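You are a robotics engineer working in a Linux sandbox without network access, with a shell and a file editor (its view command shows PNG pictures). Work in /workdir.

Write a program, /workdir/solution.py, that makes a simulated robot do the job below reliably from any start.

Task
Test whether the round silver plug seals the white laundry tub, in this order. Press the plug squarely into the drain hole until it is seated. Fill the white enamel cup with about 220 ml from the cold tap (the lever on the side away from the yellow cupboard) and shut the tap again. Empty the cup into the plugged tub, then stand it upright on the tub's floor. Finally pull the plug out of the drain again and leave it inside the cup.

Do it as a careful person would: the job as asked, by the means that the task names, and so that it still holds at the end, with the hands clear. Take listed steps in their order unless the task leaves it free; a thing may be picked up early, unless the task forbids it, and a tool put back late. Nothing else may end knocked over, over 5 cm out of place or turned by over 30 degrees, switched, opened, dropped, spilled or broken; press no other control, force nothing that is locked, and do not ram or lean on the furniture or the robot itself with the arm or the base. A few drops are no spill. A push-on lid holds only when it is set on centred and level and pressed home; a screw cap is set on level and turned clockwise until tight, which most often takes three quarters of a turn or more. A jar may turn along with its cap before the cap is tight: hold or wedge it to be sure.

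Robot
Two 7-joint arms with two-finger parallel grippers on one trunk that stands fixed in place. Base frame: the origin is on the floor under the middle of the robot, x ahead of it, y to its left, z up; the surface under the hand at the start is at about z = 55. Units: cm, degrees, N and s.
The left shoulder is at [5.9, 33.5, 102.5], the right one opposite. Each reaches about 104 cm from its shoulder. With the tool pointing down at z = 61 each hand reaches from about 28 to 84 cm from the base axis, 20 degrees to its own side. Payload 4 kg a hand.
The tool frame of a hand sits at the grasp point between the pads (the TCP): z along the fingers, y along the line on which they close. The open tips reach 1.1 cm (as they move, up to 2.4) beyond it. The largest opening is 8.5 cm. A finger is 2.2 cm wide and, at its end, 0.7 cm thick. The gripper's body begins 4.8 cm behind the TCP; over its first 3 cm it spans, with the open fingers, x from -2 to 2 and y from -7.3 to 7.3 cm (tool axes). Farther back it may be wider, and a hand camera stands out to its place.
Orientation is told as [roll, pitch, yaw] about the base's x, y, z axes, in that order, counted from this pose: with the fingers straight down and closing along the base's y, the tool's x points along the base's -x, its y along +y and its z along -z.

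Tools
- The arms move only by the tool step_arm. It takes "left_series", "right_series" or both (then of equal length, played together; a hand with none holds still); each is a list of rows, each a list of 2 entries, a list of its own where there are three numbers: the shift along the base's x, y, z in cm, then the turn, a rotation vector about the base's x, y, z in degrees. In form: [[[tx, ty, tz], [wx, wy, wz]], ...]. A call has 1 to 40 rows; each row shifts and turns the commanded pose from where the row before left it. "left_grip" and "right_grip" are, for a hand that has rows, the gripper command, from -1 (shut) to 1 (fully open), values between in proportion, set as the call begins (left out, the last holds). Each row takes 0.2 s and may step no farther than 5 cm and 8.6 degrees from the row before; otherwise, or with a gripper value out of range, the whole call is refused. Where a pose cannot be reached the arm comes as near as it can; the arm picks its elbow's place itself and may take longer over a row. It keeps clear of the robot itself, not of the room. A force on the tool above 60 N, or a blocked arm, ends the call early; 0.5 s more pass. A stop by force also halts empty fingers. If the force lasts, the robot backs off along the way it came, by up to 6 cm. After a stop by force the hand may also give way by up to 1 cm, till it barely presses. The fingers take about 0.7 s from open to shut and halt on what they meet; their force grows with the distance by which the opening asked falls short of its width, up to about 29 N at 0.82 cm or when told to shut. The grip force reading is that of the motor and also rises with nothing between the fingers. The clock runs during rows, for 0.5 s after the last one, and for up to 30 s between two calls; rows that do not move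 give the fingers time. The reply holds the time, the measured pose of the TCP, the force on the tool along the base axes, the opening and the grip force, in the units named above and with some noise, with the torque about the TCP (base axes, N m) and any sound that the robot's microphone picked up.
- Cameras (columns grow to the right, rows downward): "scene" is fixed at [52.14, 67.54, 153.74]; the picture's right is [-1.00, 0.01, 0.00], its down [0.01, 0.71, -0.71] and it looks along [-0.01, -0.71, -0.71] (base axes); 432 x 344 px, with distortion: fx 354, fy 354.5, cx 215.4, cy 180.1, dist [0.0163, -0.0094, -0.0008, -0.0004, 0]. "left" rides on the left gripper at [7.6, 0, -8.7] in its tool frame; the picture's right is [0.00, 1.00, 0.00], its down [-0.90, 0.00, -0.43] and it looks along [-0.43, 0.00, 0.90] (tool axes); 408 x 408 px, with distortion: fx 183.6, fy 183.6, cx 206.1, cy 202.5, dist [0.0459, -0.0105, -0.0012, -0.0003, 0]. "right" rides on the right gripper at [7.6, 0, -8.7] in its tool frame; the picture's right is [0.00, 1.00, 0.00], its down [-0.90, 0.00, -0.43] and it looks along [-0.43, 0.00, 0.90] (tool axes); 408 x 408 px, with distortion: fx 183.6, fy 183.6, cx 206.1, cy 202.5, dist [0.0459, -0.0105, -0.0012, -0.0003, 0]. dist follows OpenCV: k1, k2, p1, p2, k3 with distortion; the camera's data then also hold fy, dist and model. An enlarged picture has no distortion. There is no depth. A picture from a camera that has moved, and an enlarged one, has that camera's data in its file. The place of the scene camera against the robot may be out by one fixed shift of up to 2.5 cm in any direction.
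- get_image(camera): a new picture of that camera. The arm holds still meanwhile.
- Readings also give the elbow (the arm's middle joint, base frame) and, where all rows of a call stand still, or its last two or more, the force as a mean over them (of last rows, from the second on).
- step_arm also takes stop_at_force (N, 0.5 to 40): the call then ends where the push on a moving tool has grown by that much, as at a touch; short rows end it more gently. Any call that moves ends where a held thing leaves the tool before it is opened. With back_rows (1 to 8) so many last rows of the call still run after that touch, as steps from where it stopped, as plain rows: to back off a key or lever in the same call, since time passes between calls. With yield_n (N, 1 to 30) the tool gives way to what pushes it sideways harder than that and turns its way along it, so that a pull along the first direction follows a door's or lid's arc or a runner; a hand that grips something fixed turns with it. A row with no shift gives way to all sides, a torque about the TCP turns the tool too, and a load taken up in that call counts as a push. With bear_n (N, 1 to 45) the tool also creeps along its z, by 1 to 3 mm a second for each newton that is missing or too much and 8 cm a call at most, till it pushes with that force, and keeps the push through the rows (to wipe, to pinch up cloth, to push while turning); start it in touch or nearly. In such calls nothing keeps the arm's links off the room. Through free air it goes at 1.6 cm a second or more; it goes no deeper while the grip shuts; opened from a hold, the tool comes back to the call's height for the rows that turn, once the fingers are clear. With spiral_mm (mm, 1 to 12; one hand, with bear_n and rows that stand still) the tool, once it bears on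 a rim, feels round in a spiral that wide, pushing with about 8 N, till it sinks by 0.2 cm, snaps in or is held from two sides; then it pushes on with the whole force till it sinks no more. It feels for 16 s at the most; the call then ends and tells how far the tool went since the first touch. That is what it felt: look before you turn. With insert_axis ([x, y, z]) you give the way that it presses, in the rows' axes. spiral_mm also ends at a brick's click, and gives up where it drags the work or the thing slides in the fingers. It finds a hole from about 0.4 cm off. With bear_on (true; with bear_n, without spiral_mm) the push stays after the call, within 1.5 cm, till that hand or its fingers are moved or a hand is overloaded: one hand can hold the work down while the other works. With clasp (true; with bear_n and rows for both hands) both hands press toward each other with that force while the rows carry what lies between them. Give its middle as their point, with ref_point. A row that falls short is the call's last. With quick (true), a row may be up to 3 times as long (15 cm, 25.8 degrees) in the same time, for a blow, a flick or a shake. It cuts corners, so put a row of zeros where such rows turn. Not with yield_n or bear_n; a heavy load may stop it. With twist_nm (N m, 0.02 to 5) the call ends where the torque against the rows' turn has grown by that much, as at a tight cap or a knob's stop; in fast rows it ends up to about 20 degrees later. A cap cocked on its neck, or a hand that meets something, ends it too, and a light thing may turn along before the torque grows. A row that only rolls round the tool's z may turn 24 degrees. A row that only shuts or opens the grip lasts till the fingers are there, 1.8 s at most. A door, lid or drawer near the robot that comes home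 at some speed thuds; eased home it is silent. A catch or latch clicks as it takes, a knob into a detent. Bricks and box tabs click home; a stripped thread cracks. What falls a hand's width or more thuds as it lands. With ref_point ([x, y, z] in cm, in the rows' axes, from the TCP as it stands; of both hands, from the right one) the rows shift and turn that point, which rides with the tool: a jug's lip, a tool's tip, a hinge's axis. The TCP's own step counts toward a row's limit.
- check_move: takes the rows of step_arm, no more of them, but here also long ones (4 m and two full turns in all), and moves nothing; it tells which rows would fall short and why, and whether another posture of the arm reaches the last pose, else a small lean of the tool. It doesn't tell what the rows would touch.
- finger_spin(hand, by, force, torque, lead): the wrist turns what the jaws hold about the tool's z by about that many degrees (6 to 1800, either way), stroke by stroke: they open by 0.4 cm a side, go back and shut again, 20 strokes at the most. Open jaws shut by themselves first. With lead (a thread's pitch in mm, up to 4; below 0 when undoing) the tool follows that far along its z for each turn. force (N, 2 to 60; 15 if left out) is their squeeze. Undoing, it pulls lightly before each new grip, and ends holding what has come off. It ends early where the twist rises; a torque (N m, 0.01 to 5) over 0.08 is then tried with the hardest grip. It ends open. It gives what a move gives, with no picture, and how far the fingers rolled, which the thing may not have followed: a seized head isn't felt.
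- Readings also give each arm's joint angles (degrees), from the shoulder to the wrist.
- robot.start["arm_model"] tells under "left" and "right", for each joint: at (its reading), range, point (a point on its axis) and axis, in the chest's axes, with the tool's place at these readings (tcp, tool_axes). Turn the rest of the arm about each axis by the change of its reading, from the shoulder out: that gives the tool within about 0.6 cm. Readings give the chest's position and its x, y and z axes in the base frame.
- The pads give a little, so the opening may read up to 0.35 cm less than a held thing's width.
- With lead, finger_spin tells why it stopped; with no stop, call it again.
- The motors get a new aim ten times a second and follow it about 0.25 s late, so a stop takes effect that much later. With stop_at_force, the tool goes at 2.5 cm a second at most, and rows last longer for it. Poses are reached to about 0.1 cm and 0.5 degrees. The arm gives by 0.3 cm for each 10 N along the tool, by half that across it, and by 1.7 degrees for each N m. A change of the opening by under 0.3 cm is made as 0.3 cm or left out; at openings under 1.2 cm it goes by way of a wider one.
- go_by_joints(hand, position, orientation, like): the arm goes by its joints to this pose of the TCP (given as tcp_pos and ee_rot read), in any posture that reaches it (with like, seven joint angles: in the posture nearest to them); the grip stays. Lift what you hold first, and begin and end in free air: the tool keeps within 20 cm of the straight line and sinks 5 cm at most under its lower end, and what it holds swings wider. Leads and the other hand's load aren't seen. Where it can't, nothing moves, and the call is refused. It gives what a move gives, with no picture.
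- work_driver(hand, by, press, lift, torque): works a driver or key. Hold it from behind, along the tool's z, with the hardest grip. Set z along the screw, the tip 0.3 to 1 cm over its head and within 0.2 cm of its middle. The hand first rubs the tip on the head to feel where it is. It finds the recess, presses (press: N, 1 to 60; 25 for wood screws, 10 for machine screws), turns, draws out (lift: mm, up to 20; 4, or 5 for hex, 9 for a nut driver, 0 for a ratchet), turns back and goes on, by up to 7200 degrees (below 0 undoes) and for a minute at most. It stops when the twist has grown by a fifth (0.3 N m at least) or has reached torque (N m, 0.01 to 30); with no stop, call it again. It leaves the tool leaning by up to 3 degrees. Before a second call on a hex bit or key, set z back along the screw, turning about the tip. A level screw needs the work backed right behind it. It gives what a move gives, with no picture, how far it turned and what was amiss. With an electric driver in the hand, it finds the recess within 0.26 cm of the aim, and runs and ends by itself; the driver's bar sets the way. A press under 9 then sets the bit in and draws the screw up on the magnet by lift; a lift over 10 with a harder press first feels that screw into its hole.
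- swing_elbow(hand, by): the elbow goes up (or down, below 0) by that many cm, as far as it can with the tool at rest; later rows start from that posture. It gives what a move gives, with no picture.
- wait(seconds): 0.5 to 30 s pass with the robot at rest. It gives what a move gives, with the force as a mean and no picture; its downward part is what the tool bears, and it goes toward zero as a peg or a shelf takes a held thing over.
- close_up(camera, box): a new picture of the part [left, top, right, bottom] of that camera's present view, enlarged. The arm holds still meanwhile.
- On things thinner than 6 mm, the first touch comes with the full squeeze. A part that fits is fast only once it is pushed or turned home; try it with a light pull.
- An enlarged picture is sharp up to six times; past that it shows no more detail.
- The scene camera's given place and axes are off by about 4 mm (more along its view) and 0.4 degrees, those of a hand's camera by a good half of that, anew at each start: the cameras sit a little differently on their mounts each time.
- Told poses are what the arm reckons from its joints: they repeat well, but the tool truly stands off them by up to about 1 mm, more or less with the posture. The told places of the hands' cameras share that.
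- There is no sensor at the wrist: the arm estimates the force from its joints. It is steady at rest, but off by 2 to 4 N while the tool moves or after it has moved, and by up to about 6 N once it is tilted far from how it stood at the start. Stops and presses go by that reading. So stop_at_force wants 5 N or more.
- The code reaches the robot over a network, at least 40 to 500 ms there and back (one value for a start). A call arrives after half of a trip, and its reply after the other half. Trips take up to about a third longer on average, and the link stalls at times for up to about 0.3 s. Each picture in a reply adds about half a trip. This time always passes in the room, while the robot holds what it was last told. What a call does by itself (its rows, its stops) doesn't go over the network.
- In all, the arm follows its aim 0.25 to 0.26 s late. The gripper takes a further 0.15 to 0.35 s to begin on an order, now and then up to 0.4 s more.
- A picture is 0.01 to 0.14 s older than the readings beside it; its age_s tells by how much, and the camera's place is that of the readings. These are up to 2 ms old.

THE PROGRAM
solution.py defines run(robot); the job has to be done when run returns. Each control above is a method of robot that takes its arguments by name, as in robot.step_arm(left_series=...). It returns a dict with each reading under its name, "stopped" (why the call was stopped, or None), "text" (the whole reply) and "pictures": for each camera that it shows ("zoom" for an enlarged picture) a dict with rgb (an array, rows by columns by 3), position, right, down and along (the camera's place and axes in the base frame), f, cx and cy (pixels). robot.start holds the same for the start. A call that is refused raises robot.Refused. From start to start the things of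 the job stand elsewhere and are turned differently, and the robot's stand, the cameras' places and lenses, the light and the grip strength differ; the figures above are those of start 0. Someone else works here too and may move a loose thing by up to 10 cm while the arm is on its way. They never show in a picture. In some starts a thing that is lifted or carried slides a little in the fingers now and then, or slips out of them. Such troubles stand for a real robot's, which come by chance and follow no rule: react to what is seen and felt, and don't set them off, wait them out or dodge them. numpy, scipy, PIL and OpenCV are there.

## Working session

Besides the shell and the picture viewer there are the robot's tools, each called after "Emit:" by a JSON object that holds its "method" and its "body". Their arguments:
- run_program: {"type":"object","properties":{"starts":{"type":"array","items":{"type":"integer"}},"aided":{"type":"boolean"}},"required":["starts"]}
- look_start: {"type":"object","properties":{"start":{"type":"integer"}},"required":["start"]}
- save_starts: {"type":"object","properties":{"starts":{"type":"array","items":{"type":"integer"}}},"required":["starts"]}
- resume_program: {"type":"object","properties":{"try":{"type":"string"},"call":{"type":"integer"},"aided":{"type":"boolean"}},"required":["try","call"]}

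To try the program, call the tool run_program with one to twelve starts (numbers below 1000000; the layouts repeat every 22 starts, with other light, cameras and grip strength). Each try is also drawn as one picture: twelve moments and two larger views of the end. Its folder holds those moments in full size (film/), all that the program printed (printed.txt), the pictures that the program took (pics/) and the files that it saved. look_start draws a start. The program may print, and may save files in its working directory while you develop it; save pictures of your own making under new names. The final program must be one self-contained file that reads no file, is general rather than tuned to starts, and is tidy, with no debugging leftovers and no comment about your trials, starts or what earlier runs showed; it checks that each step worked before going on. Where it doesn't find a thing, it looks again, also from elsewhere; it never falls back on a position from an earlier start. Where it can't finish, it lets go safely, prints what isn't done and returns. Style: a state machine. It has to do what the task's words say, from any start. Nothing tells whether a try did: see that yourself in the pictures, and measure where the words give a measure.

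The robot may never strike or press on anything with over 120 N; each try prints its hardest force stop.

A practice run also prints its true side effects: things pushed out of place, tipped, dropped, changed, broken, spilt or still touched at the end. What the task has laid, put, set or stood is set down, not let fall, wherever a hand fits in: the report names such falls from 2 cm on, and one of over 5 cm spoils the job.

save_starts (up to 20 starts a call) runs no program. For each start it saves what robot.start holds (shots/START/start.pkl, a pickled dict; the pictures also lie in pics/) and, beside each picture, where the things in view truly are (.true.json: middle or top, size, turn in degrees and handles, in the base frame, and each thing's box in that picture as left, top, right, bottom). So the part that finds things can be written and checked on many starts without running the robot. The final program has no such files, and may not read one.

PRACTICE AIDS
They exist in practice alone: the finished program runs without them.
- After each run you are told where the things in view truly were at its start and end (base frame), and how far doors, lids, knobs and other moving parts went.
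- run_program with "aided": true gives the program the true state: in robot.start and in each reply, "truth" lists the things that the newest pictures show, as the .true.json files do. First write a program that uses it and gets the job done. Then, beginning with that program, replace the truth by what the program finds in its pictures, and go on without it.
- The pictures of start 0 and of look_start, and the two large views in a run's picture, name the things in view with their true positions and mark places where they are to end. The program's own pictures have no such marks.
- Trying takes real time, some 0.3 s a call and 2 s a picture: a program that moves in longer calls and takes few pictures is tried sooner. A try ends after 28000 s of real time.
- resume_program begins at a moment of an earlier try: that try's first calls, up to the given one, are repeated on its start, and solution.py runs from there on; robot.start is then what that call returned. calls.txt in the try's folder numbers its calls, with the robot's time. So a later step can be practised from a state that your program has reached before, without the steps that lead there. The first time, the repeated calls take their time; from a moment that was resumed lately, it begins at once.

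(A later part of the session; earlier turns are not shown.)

View /workdir/v/a1.png

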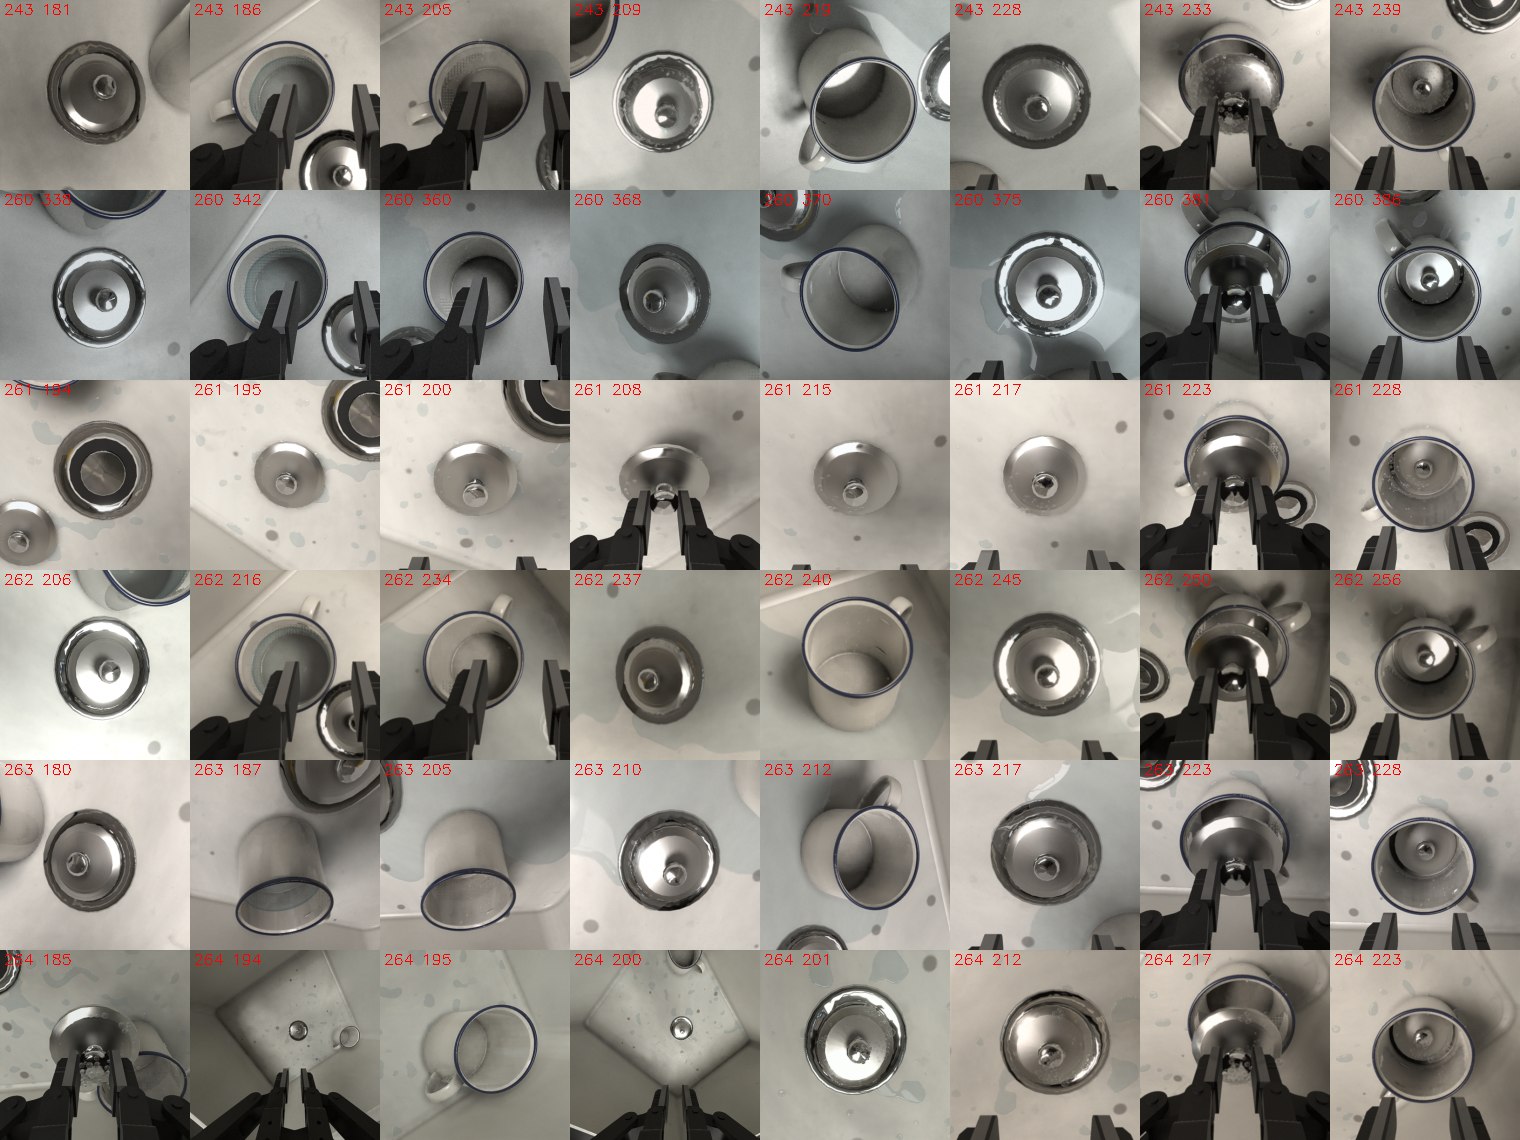

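View /workdir/v/a2.png

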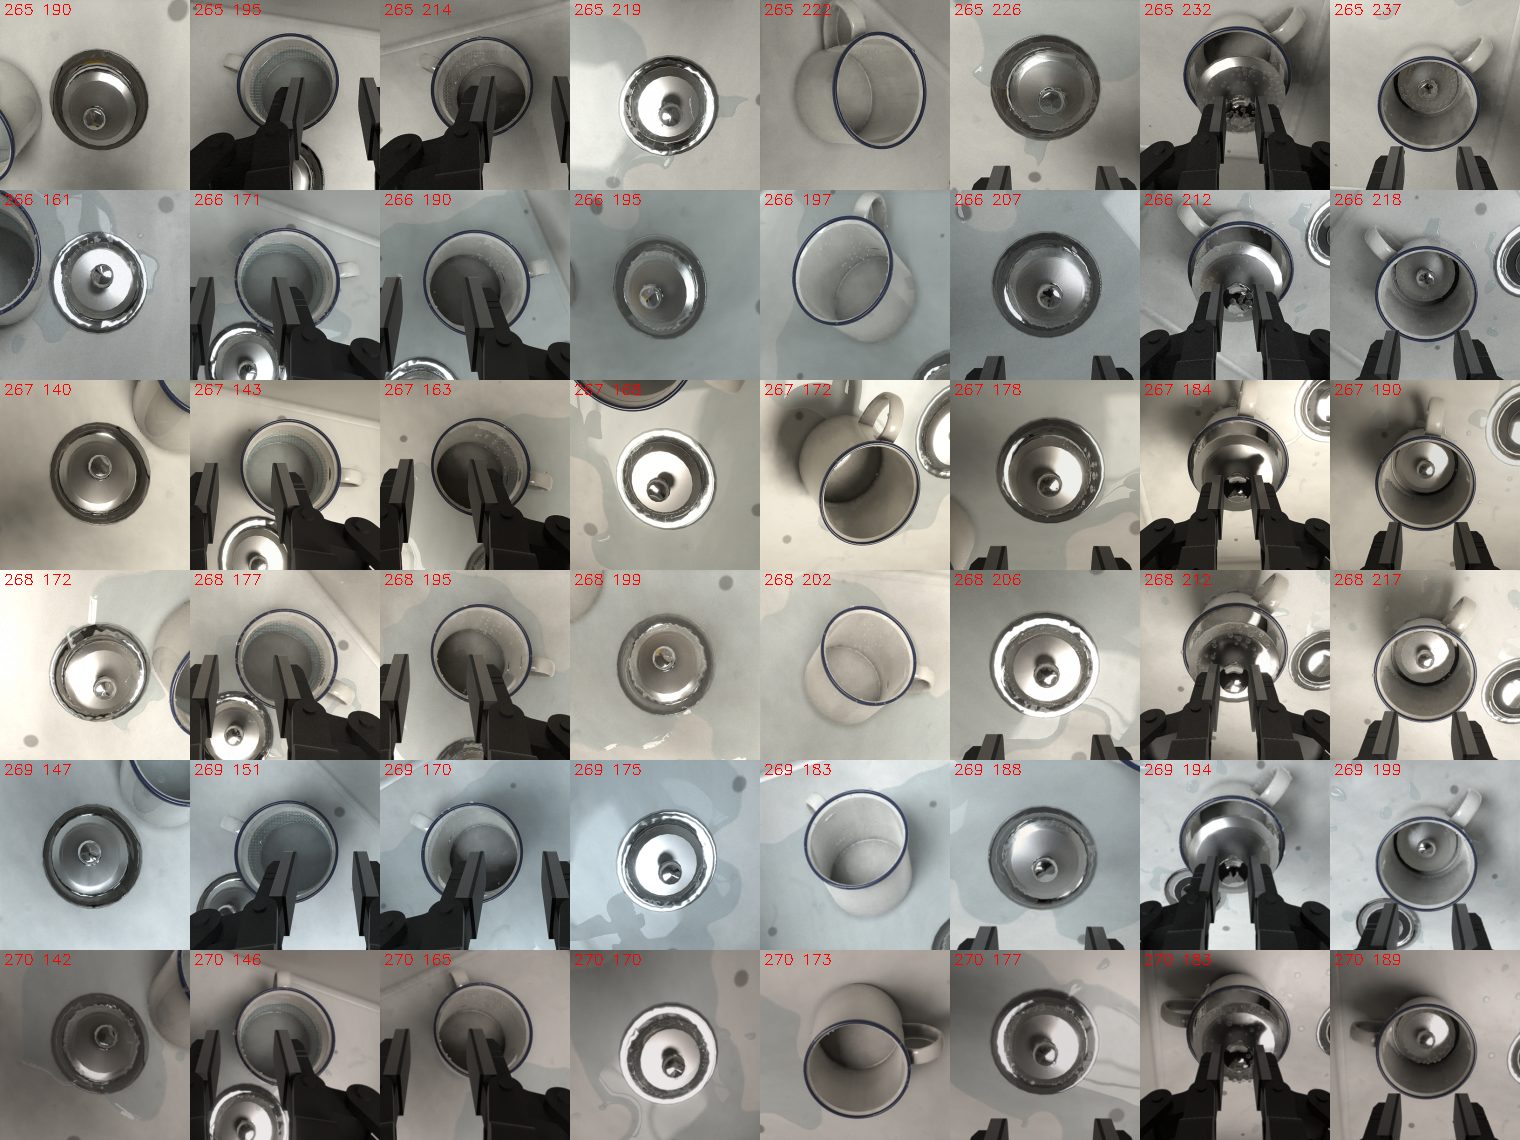

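View /workdir/v/a3.png

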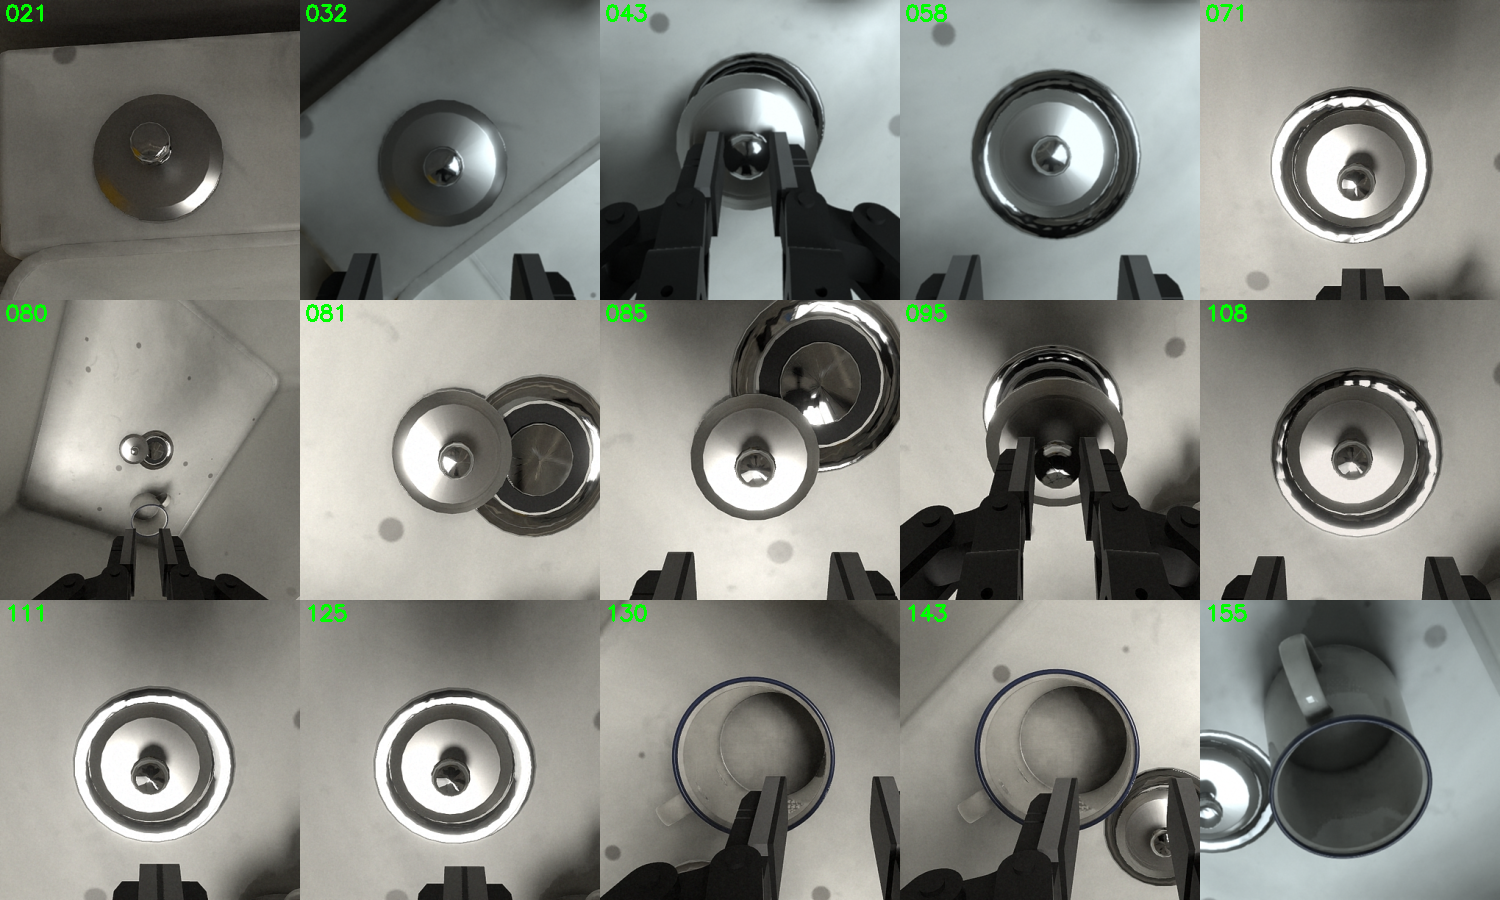

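View /workdir/v/a4.png

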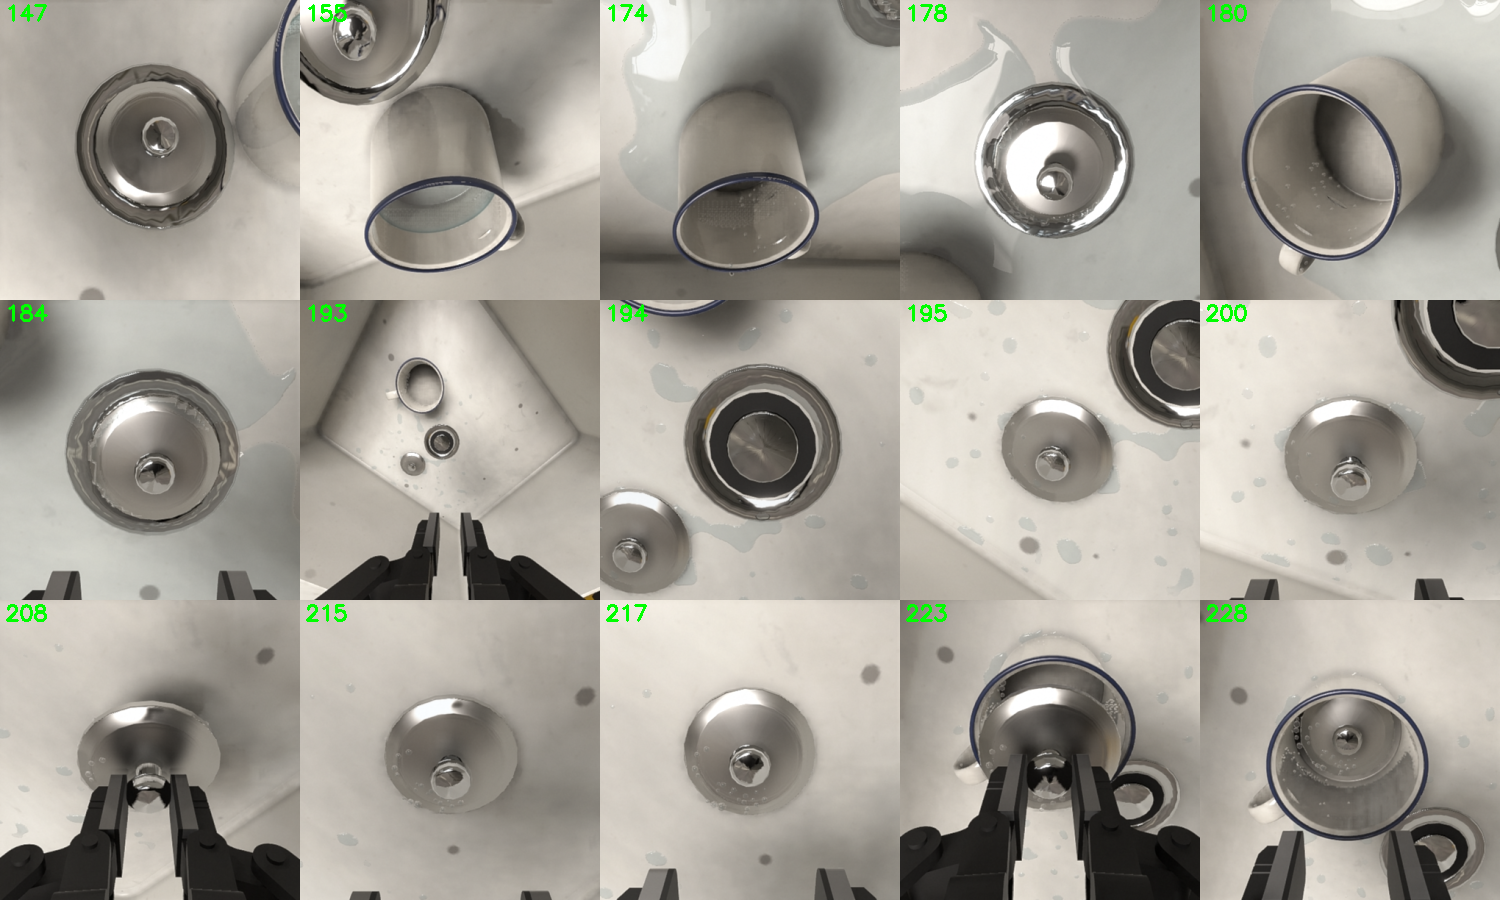

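Emit:
{"method": "run_program", "body": {"starts": [271,272,273,274,275,276,277,278,279,280,281,282]}}

```text
start 271: the program ran to its end; ended at 524 s after 208 calls; force stops 0; side effects: none; picture: runs/056_start271/film.png
truly, at the start (base frame, cm): plug middle [80.5, 26.3, 87.3], turned 21.0 degrees; laundry tub plug hole top [68.1, -2.6, 55.0], turned -45.0 degrees; mixing cup middle [71.1, -23.9, 59.0], turned -162.0 degrees; laundry tub middle [70.3, -0.4, 43.0], turned -45.0 degrees; laundry tub inside top [66.0, -4.7, 55.0], turned -45.0 degrees
truly, at the end (base frame, cm): plug middle [52.7, -1.7, 56.7], turned -19.0 degrees; laundry tub plug hole top [68.1, -2.6, 55.0], turned -45.0 degrees; mixing cup middle [52.8, -3.0, 59.0], turned -90.0 degrees; laundry tub middle [70.3, -0.4, 43.0], turned -45.0 degrees; laundry tub inside top [66.0, -4.7, 55.0], turned -45.0 degrees
truly, parts that move: tap spout turns from 0 (shut) to 60 (open) degrees: 0 at the start, 0 to 0 on the way, 0 at the end; hot tap turns from 0 (shut) to 85 (open) degrees: 0 at the start, 0 to 0 on the way, 0 at the end; cold tap turns from 0 (shut) to 85 (open) degrees: -0 at the start, -0 to 7.3 on the way, 0.1 at the end
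The cup holds about 221 ml.
Setback in empty_cup: the right hand did not get through: stopped in row 6 (right hand): the held thing left the tool; the commanded pose is now the measured one.
Done: the plug lies in the cup, which stands upright in the tub.

start 272: the program ran to its end; ended at 422 s after 174 calls; force stops 0; side effects: none; picture: runs/056_start272/film.png
truly, at the start (base frame, cm): plug middle [73.5, 22.8, 87.3], turned -33.0 degrees; laundry tub plug hole top [64.6, -6.2, 55.0], turned -45.0 degrees; mixing cup middle [64.6, -16.8, 59.0], turned 39.0 degrees; laundry tub middle [66.8, -3.9, 43.0], turned -45.0 degrees; laundry tub inside top [62.4, -8.3, 55.0], turned -45.0 degrees
truly, at the end (base frame, cm): plug middle [50.8, -3.6, 56.7], turned -24.0 degrees; laundry tub plug hole top [64.6, -6.2, 55.0], turned -45.0 degrees; mixing cup middle [49.6, -2.9, 59.0], turned 157.0 degrees; laundry tub middle [66.8, -3.9, 43.0], turned -45.0 degrees; laundry tub inside top [62.4, -8.3, 55.0], turned -45.0 degrees
truly, parts that move: tap spout turns from 0 (shut) to 60 (open) degrees: 0 at the start, 0 to 0 on the way, 0 at the end; cold tap turns from 0 (shut) to 85 (open) degrees: -0 at the start, -0 to 8.2 on the way, 0 at the end; hot tap turns from 0 (shut) to 85 (open) degrees: 0 at the start, 0 to 0 on the way, 0 at the end
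The cup holds about 223 ml.
Done: the plug lies in the cup, which stands upright in the tub.

start 273: the program ran to its end; ended at 380 s after 165 calls; force stops 0; side effects: none; picture: runs/056_start273/film.png
truly, at the start (base frame, cm): plug middle [72.4, 20.1, 87.3], turned 125.0 degrees; laundry tub plug hole top [64.6, -6.2, 55.0], turned -45.0 degrees; mixing cup middle [73.3, -5.0, 59.0], turned -93.0 degrees; laundry tub middle [66.8, -3.9, 43.0], turned -45.0 degrees; laundry tub inside top [62.4, -8.3, 55.0], turned -45.0 degrees
truly, at the end (base frame, cm): plug middle [55.0, 1.7, 56.7], turned 110.0 degrees; laundry tub plug hole top [64.6, -6.2, 55.0], turned -45.0 degrees; mixing cup middle [56.0, 2.7, 59.0], turned 51.0 degrees; laundry tub middle [66.8, -3.9, 43.0], turned -45.0 degrees; laundry tub inside top [62.4, -8.3, 55.0], turned -45.0 degrees
truly, parts that move: tap spout turns from 0 (shut) to 60 (open) degrees: 0 at the start, 0 to 0 on the way, 0 at the end; hot tap turns from 0 (shut) to 85 (open) degrees: 0 at the start, 0 to 0 on the way, 0 at the end; cold tap turns from 0 (shut) to 85 (open) degrees: -0 at the start, -0 to 8 on the way, 0 at the end
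The cup holds about 213 ml.
Done: the plug lies in the cup, which stands upright in the tub.

start 274: the program ran to its end; ended at 443 s after 170 calls; force stops 0; side effects: none; picture: runs/056_start274/film.png
truly, at the start (base frame, cm): plug middle [78.0, 21.0, 87.3], turned -47.0 degrees; laundry tub plug hole top [71.6, -6.2, 55.0], turned -45.0 degrees; mixing cup middle [66.3, -28.2, 59.0], turned 74.0 degrees; laundry tub middle [73.9, -3.9, 43.0], turned -45.0 degrees; laundry tub inside top [69.5, -8.3, 55.0], turned -45.0 degrees
truly, at the end (base frame, cm): plug middle [68.1, -17.9, 56.7], turned -74.0 degrees; laundry tub plug hole top [71.6, -6.2, 55.0], turned -45.0 degrees; mixing cup middle [67.4, -16.6, 59.0], turned 120.0 degrees; laundry tub middle [73.9, -3.9, 43.0], turned -45.0 degrees; laundry tub inside top [69.5, -8.3, 55.0], turned -45.0 degrees
truly, parts that move: tap spout turns from 0 (shut) to 60 (open) degrees: 0 at the start, 0 to 0 on the way, 0 at the end; hot tap turns from 0 (shut) to 85 (open) degrees: 0 at the start, 0 to 0 on the way, 0 at the end; cold tap turns from 0 (shut) to 85 (open) degrees: -0 at the start, -0 to 7.7 on the way, 0 at the end
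Setback in place_cup: the cup is not where it was.
The cup holds about 223 ml.
Done: the plug lies in the cup, which stands upright in the tub.

start 275: the program ran to its end; ended at 461 s after 172 calls; force stops 0; side effects: none; picture: runs/056_start275/film.png
truly, at the start (base frame, cm): plug middle [65.9, 27.6, 87.3], turned 175.0 degrees; laundry tub plug hole top [64.6, -6.2, 55.0], turned -45.0 degrees; mixing cup middle [53.4, -21.5, 59.0], turned -47.0 degrees; laundry tub middle [66.8, -3.9, 43.0], turned -45.0 degrees; laundry tub inside top [62.4, -8.3, 55.0], turned -45.0 degrees
truly, at the end (base frame, cm): plug middle [54.8, 0.6, 56.7], turned -179.0 degrees; laundry tub plug hole top [64.6, -6.2, 55.0], turned -45.0 degrees; mixing cup middle [54.8, 2.0, 59.0], turned 93.0 degrees; laundry tub middle [66.8, -3.9, 43.0], turned -45.0 degrees; laundry tub inside top [62.4, -8.3, 55.0], turned -45.0 degrees
truly, parts that move: tap spout turns from 0 (shut) to 60 (open) degrees: 0 at the start, 0 to 0 on the way, 0 at the end; hot tap turns from 0 (shut) to 85 (open) degrees: 0 at the start, 0 to 0 on the way, 0 at the end; cold tap turns from 0 (shut) to 85 (open) degrees: -0 at the start, -0 to 7.6 on the way, 0 at the end
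The cup holds about 225 ml.
Done: the plug lies in the cup, which stands upright in the tub.

start 276: the program ran to its end; ended at 619 s after 226 calls; force stops 0; side effects: none; picture: runs/056_start276/film.png
truly, at the start (base frame, cm): plug middle [77.4, 21.8, 87.3], turned 128.0 degrees; laundry tub plug hole top [64.6, -6.2, 55.0], turned -45.0 degrees; mixing cup middle [51.9, -19.2, 59.0], turned 23.0 degrees; laundry tub middle [66.8, -3.9, 43.0], turned -45.0 degrees; laundry tub inside top [62.4, -8.3, 55.0], turned -45.0 degrees
truly, at the end (base frame, cm): plug middle [52.2, 1.0, 56.7], turned 117.0 degrees; laundry tub plug hole top [64.6, -6.2, 55.0], turned -45.0 degrees; mixing cup middle [50.9, 1.6, 59.0], turned 155.0 degrees; laundry tub middle [66.8, -3.9, 43.0], turned -45.0 degrees; laundry tub inside top [62.4, -8.3, 55.0], turned -45.0 degrees
truly, parts that move: tap spout turns from 0 (shut) to 60 (open) degrees: 0 at the start, 0 to 0 on the way, 0 at the end; hot tap turns from 0 (shut) to 85 (open) degrees: 0 at the start, 0 to 0 on the way, 0 at the end; cold tap turns from 0 (shut) to 85 (open) degrees: -0 at the start, -0 to 7.6 on the way, 0.1 at the end
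Setback in place_plug: the fingers missed the plug.
The cup holds about 223 ml.
Setback in stow_plug: the right hand did not get through: stopped in row 8 (right hand): the held thing left the tool; the commanded pose is now the measured one.
Done: the plug lies in the cup, which stands upright in the tub.

start 277: the program ran to its end; ended at 461 s after 192 calls; force stops 0; side effects: none; picture: runs/056_start277/film.png
truly, at the start (base frame, cm): plug middle [87.1, 6.9, 87.3], turned 130.0 degrees; laundry tub plug hole top [61.3, 0.0, 55.0], turned -90.0 degrees; mixing cup middle [63.2, -10.0, 59.0], turned -77.0 degrees; laundry tub middle [64.4, 0.0, 43.0], turned -90.0 degrees; laundry tub inside top [58.3, 0.0, 55.0], turned -90.0 degrees; tap spout middle [80.7, 0.0, 113.0], turned to 0.0 degrees (shut 0.0, open 60.0)
truly, at the end (base frame, cm): plug middle [55.4, 16.0, 56.7], turned 109.0 degrees; laundry tub plug hole top [61.3, 0.0, 55.0], turned -90.0 degrees; mixing cup middle [56.9, 15.3, 59.0], turned -22.0 degrees; laundry tub middle [64.4, 0.0, 43.0], turned -90.0 degrees; laundry tub inside top [58.3, 0.0, 55.0], turned -90.0 degrees
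truly, parts that move: tap spout turns from 0 (shut) to 60 (open) degrees: 0 at the start, 0 to 0 on the way, 0 at the end; cold tap turns from 0 (shut) to 85 (open) degrees: -0 at the start, -0 to 9.1 on the way, 0 at the end; hot tap turns from 0 (shut) to 85 (open) degrees: 0 at the start, 0 to 0 on the way, 0 at the end
The cup holds about 223 ml.
Done: the plug lies in the cup, which stands upright in the tub.

start 278: the program ran to its end; ended at 476 s after 195 calls; force stops 0; side effects: none; picture: runs/056_start278/film.png
truly, at the start (base frame, cm): plug middle [69.5, 30.5, 87.3], turned -50.0 degrees; laundry tub plug hole top [64.6, -6.2, 55.0], turned -45.0 degrees; mixing cup middle [57.7, -13.2, 59.0], turned -46.0 degrees; laundry tub middle [66.8, -3.9, 43.0], turned -45.0 degrees; laundry tub inside top [62.4, -8.3, 55.0], turned -45.0 degrees
truly, at the end (base frame, cm): plug middle [49.2, -6.1, 56.7], turned -71.0 degrees; laundry tub plug hole top [64.6, -6.2, 55.0], turned -45.0 degrees; mixing cup middle [49.6, -4.8, 59.0], turned 74.0 degrees; laundry tub middle [66.8, -3.9, 43.0], turned -45.0 degrees; laundry tub inside top [62.4, -8.3, 55.0], turned -45.0 degrees
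truly, parts that move: tap spout turns from 0 (shut) to 60 (open) degrees: 0 at the start, 0 to 0 on the way, 0 at the end; cold tap turns from 0 (shut) to 85 (open) degrees: -0 at the start, -0 to 10.1 on the way, 0.2 at the end; hot tap turns from 0 (shut) to 85 (open) degrees: 0 at the start, 0 to 0 on the way, 0 at the end
Setback in press_plug: the knob of the plug was not felt at its height.
The cup holds about 218 ml.
Done: the plug lies in the cup, which stands upright in the tub.

start 279: the program ran to its end; ended at 388 s after 166 calls; force stops 0; side effects: none; picture: runs/056_start279/film.png
truly, at the start (base frame, cm): plug middle [72.5, 23.4, 87.3], turned -53.0 degrees; laundry tub plug hole top [64.6, -6.2, 55.0], turned -45.0 degrees; mixing cup middle [70.6, -26.9, 59.0], turned -62.0 degrees; laundry tub middle [66.8, -3.9, 43.0], turned -45.0 degrees; laundry tub inside top [62.4, -8.3, 55.0], turned -45.0 degrees
truly, at the end (base frame, cm): plug middle [54.5, -17.9, 56.7], turned -83.0 degrees; laundry tub plug hole top [64.6, -6.2, 55.0], turned -45.0 degrees; mixing cup middle [54.1, -19.4, 59.0], turned -103.0 degrees; laundry tub middle [66.8, -3.9, 43.0], turned -45.0 degrees; laundry tub inside top [62.4, -8.3, 55.0], turned -45.0 degrees
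truly, parts that move: tap spout turns from 0 (shut) to 60 (open) degrees: 0 at the start, 0 to 0 on the way, 0 at the end; hot tap turns from 0 (shut) to 85 (open) degrees: 0 at the start, 0 to 0 on the way, 0 at the end; cold tap turns from 0 (shut) to 85 (open) degrees: -0 at the start, -0 to 8.2 on the way, 0 at the end
The cup holds about 223 ml.
Done: the plug lies in the cup, which stands upright in the tub.

start 280: the program ran to its end; ended at 389 s after 167 calls; force stops 0; side effects: none; picture: runs/056_start280/film.png
truly, at the start (base frame, cm): plug middle [77.0, 14.4, 87.3], turned -135.0 degrees; laundry tub plug hole top [64.6, -6.2, 55.0], turned -45.0 degrees; mixing cup middle [69.4, -26.7, 59.0], turned 82.0 degrees; laundry tub middle [66.8, -3.9, 43.0], turned -45.0 degrees; laundry tub inside top [62.4, -8.3, 55.0], turned -45.0 degrees
truly, at the end (base frame, cm): plug middle [53.7, 1.8, 56.7], turned -133.0 degrees; laundry tub plug hole top [64.6, -6.2, 55.0], turned -45.0 degrees; mixing cup middle [52.6, 2.9, 59.0], turned 135.0 degrees; laundry tub middle [66.8, -3.9, 43.0], turned -45.0 degrees; laundry tub inside top [62.4, -8.3, 55.0], turned -45.0 degrees
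truly, parts that move: tap spout turns from 0 (shut) to 60 (open) degrees: 0 at the start, 0 to 0 on the way, 0 at the end; hot tap turns from 0 (shut) to 85 (open) degrees: 0 at the start, 0 to 0 on the way, 0 at the end; cold tap turns from 0 (shut) to 85 (open) degrees: -0 at the start, -0 to 9.6 on the way, 0.1 at the end
The cup holds about 218 ml.
Done: the plug lies in the cup, which stands upright in the tub.

start 281: the program ran to its end; ended at 459 s after 194 calls; force stops 0; side effects: none; picture: runs/056_start281/film.png
truly, at the start (base frame, cm): plug middle [72.1, 20.4, 87.3], turned 103.0 degrees; laundry tub plug hole top [64.6, -6.2, 55.0], turned -45.0 degrees; mixing cup middle [81.1, -9.3, 59.0], turned 56.0 degrees; laundry tub middle [66.8, -3.9, 43.0], turned -45.0 degrees; laundry tub inside top [62.4, -8.3, 55.0], turned -45.0 degrees; tap spout middle [78.3, 7.6, 113.0], turned to 0.0 degrees (shut 0.0, open 60.0); hot tap middle [79.3, 17.6, 93.1], turned to 0.0 degrees (shut 0.0, open 85.0)
truly, at the end (base frame, cm): plug middle [57.7, -16.5, 56.7], turned 86.0 degrees; laundry tub plug hole top [64.6, -6.2, 55.0], turned -45.0 degrees; mixing cup middle [57.5, -17.8, 59.0], turned -94.0 degrees; laundry tub middle [66.8, -3.9, 43.0], turned -45.0 degrees; laundry tub inside top [62.4, -8.3, 55.0], turned -45.0 degrees
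truly, parts that move: tap spout turns from 0 (shut) to 60 (open) degrees: 0 at the start, 0 to 0 on the way, -0 at the end; hot tap turns from 0 (shut) to 85 (open) degrees: 0 at the start, 0 to 0 on the way, 0 at the end; cold tap turns from 0 (shut) to 85 (open) degrees: -0 at the start, -0 to 8.6 on the way, 0.1 at the end
Setback in place_plug: the fingers missed the plug.
The cup holds about 221 ml.
Done: the plug lies in the cup, which stands upright in the tub.

start 282: the program ran to its end; ended at 416 s after 172 calls; force stops 0; side effects: none; picture: runs/056_start282/film.png
truly, at the start (base frame, cm): plug middle [85.7, 11.9, 87.3], turned -111.0 degrees; laundry tub plug hole top [61.3, 0.0, 55.0], turned -90.0 degrees; mixing cup middle [45.4, 4.7, 59.0], turned -121.0 degrees; laundry tub middle [64.4, 0.0, 43.0], turned -90.0 degrees; laundry tub inside top [58.3, 0.0, 55.0], turned -90.0 degrees; tap spout middle [80.7, 0.0, 113.0], turned to 0.0 degrees (shut 0.0, open 60.0)
truly, at the end (base frame, cm): plug middle [55.5, -13.8, 56.7], turned -122.0 degrees; laundry tub plug hole top [61.3, 0.0, 55.0], turned -90.0 degrees; mixing cup middle [55.5, -15.3, 59.0], turned -93.0 degrees; laundry tub middle [64.4, 0.0, 43.0], turned -90.0 degrees; laundry tub inside top [58.3, 0.0, 55.0], turned -90.0 degrees
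truly, parts that move: tap spout turns from 0 (shut) to 60 (open) degrees: 0 at the start, 0 to 0 on the way, -0 at the end; cold tap turns from 0 (shut) to 85 (open) degrees: -0 at the start, -0 to 8.8 on the way, 0 at the end; hot tap turns from 0 (shut) to 85 (open) degrees: 0 at the start, 0 to 0 on the way, 0 at the end
The cup holds about 218 ml.
Done: the plug lies in the cup, which stands upright in the tub.
```

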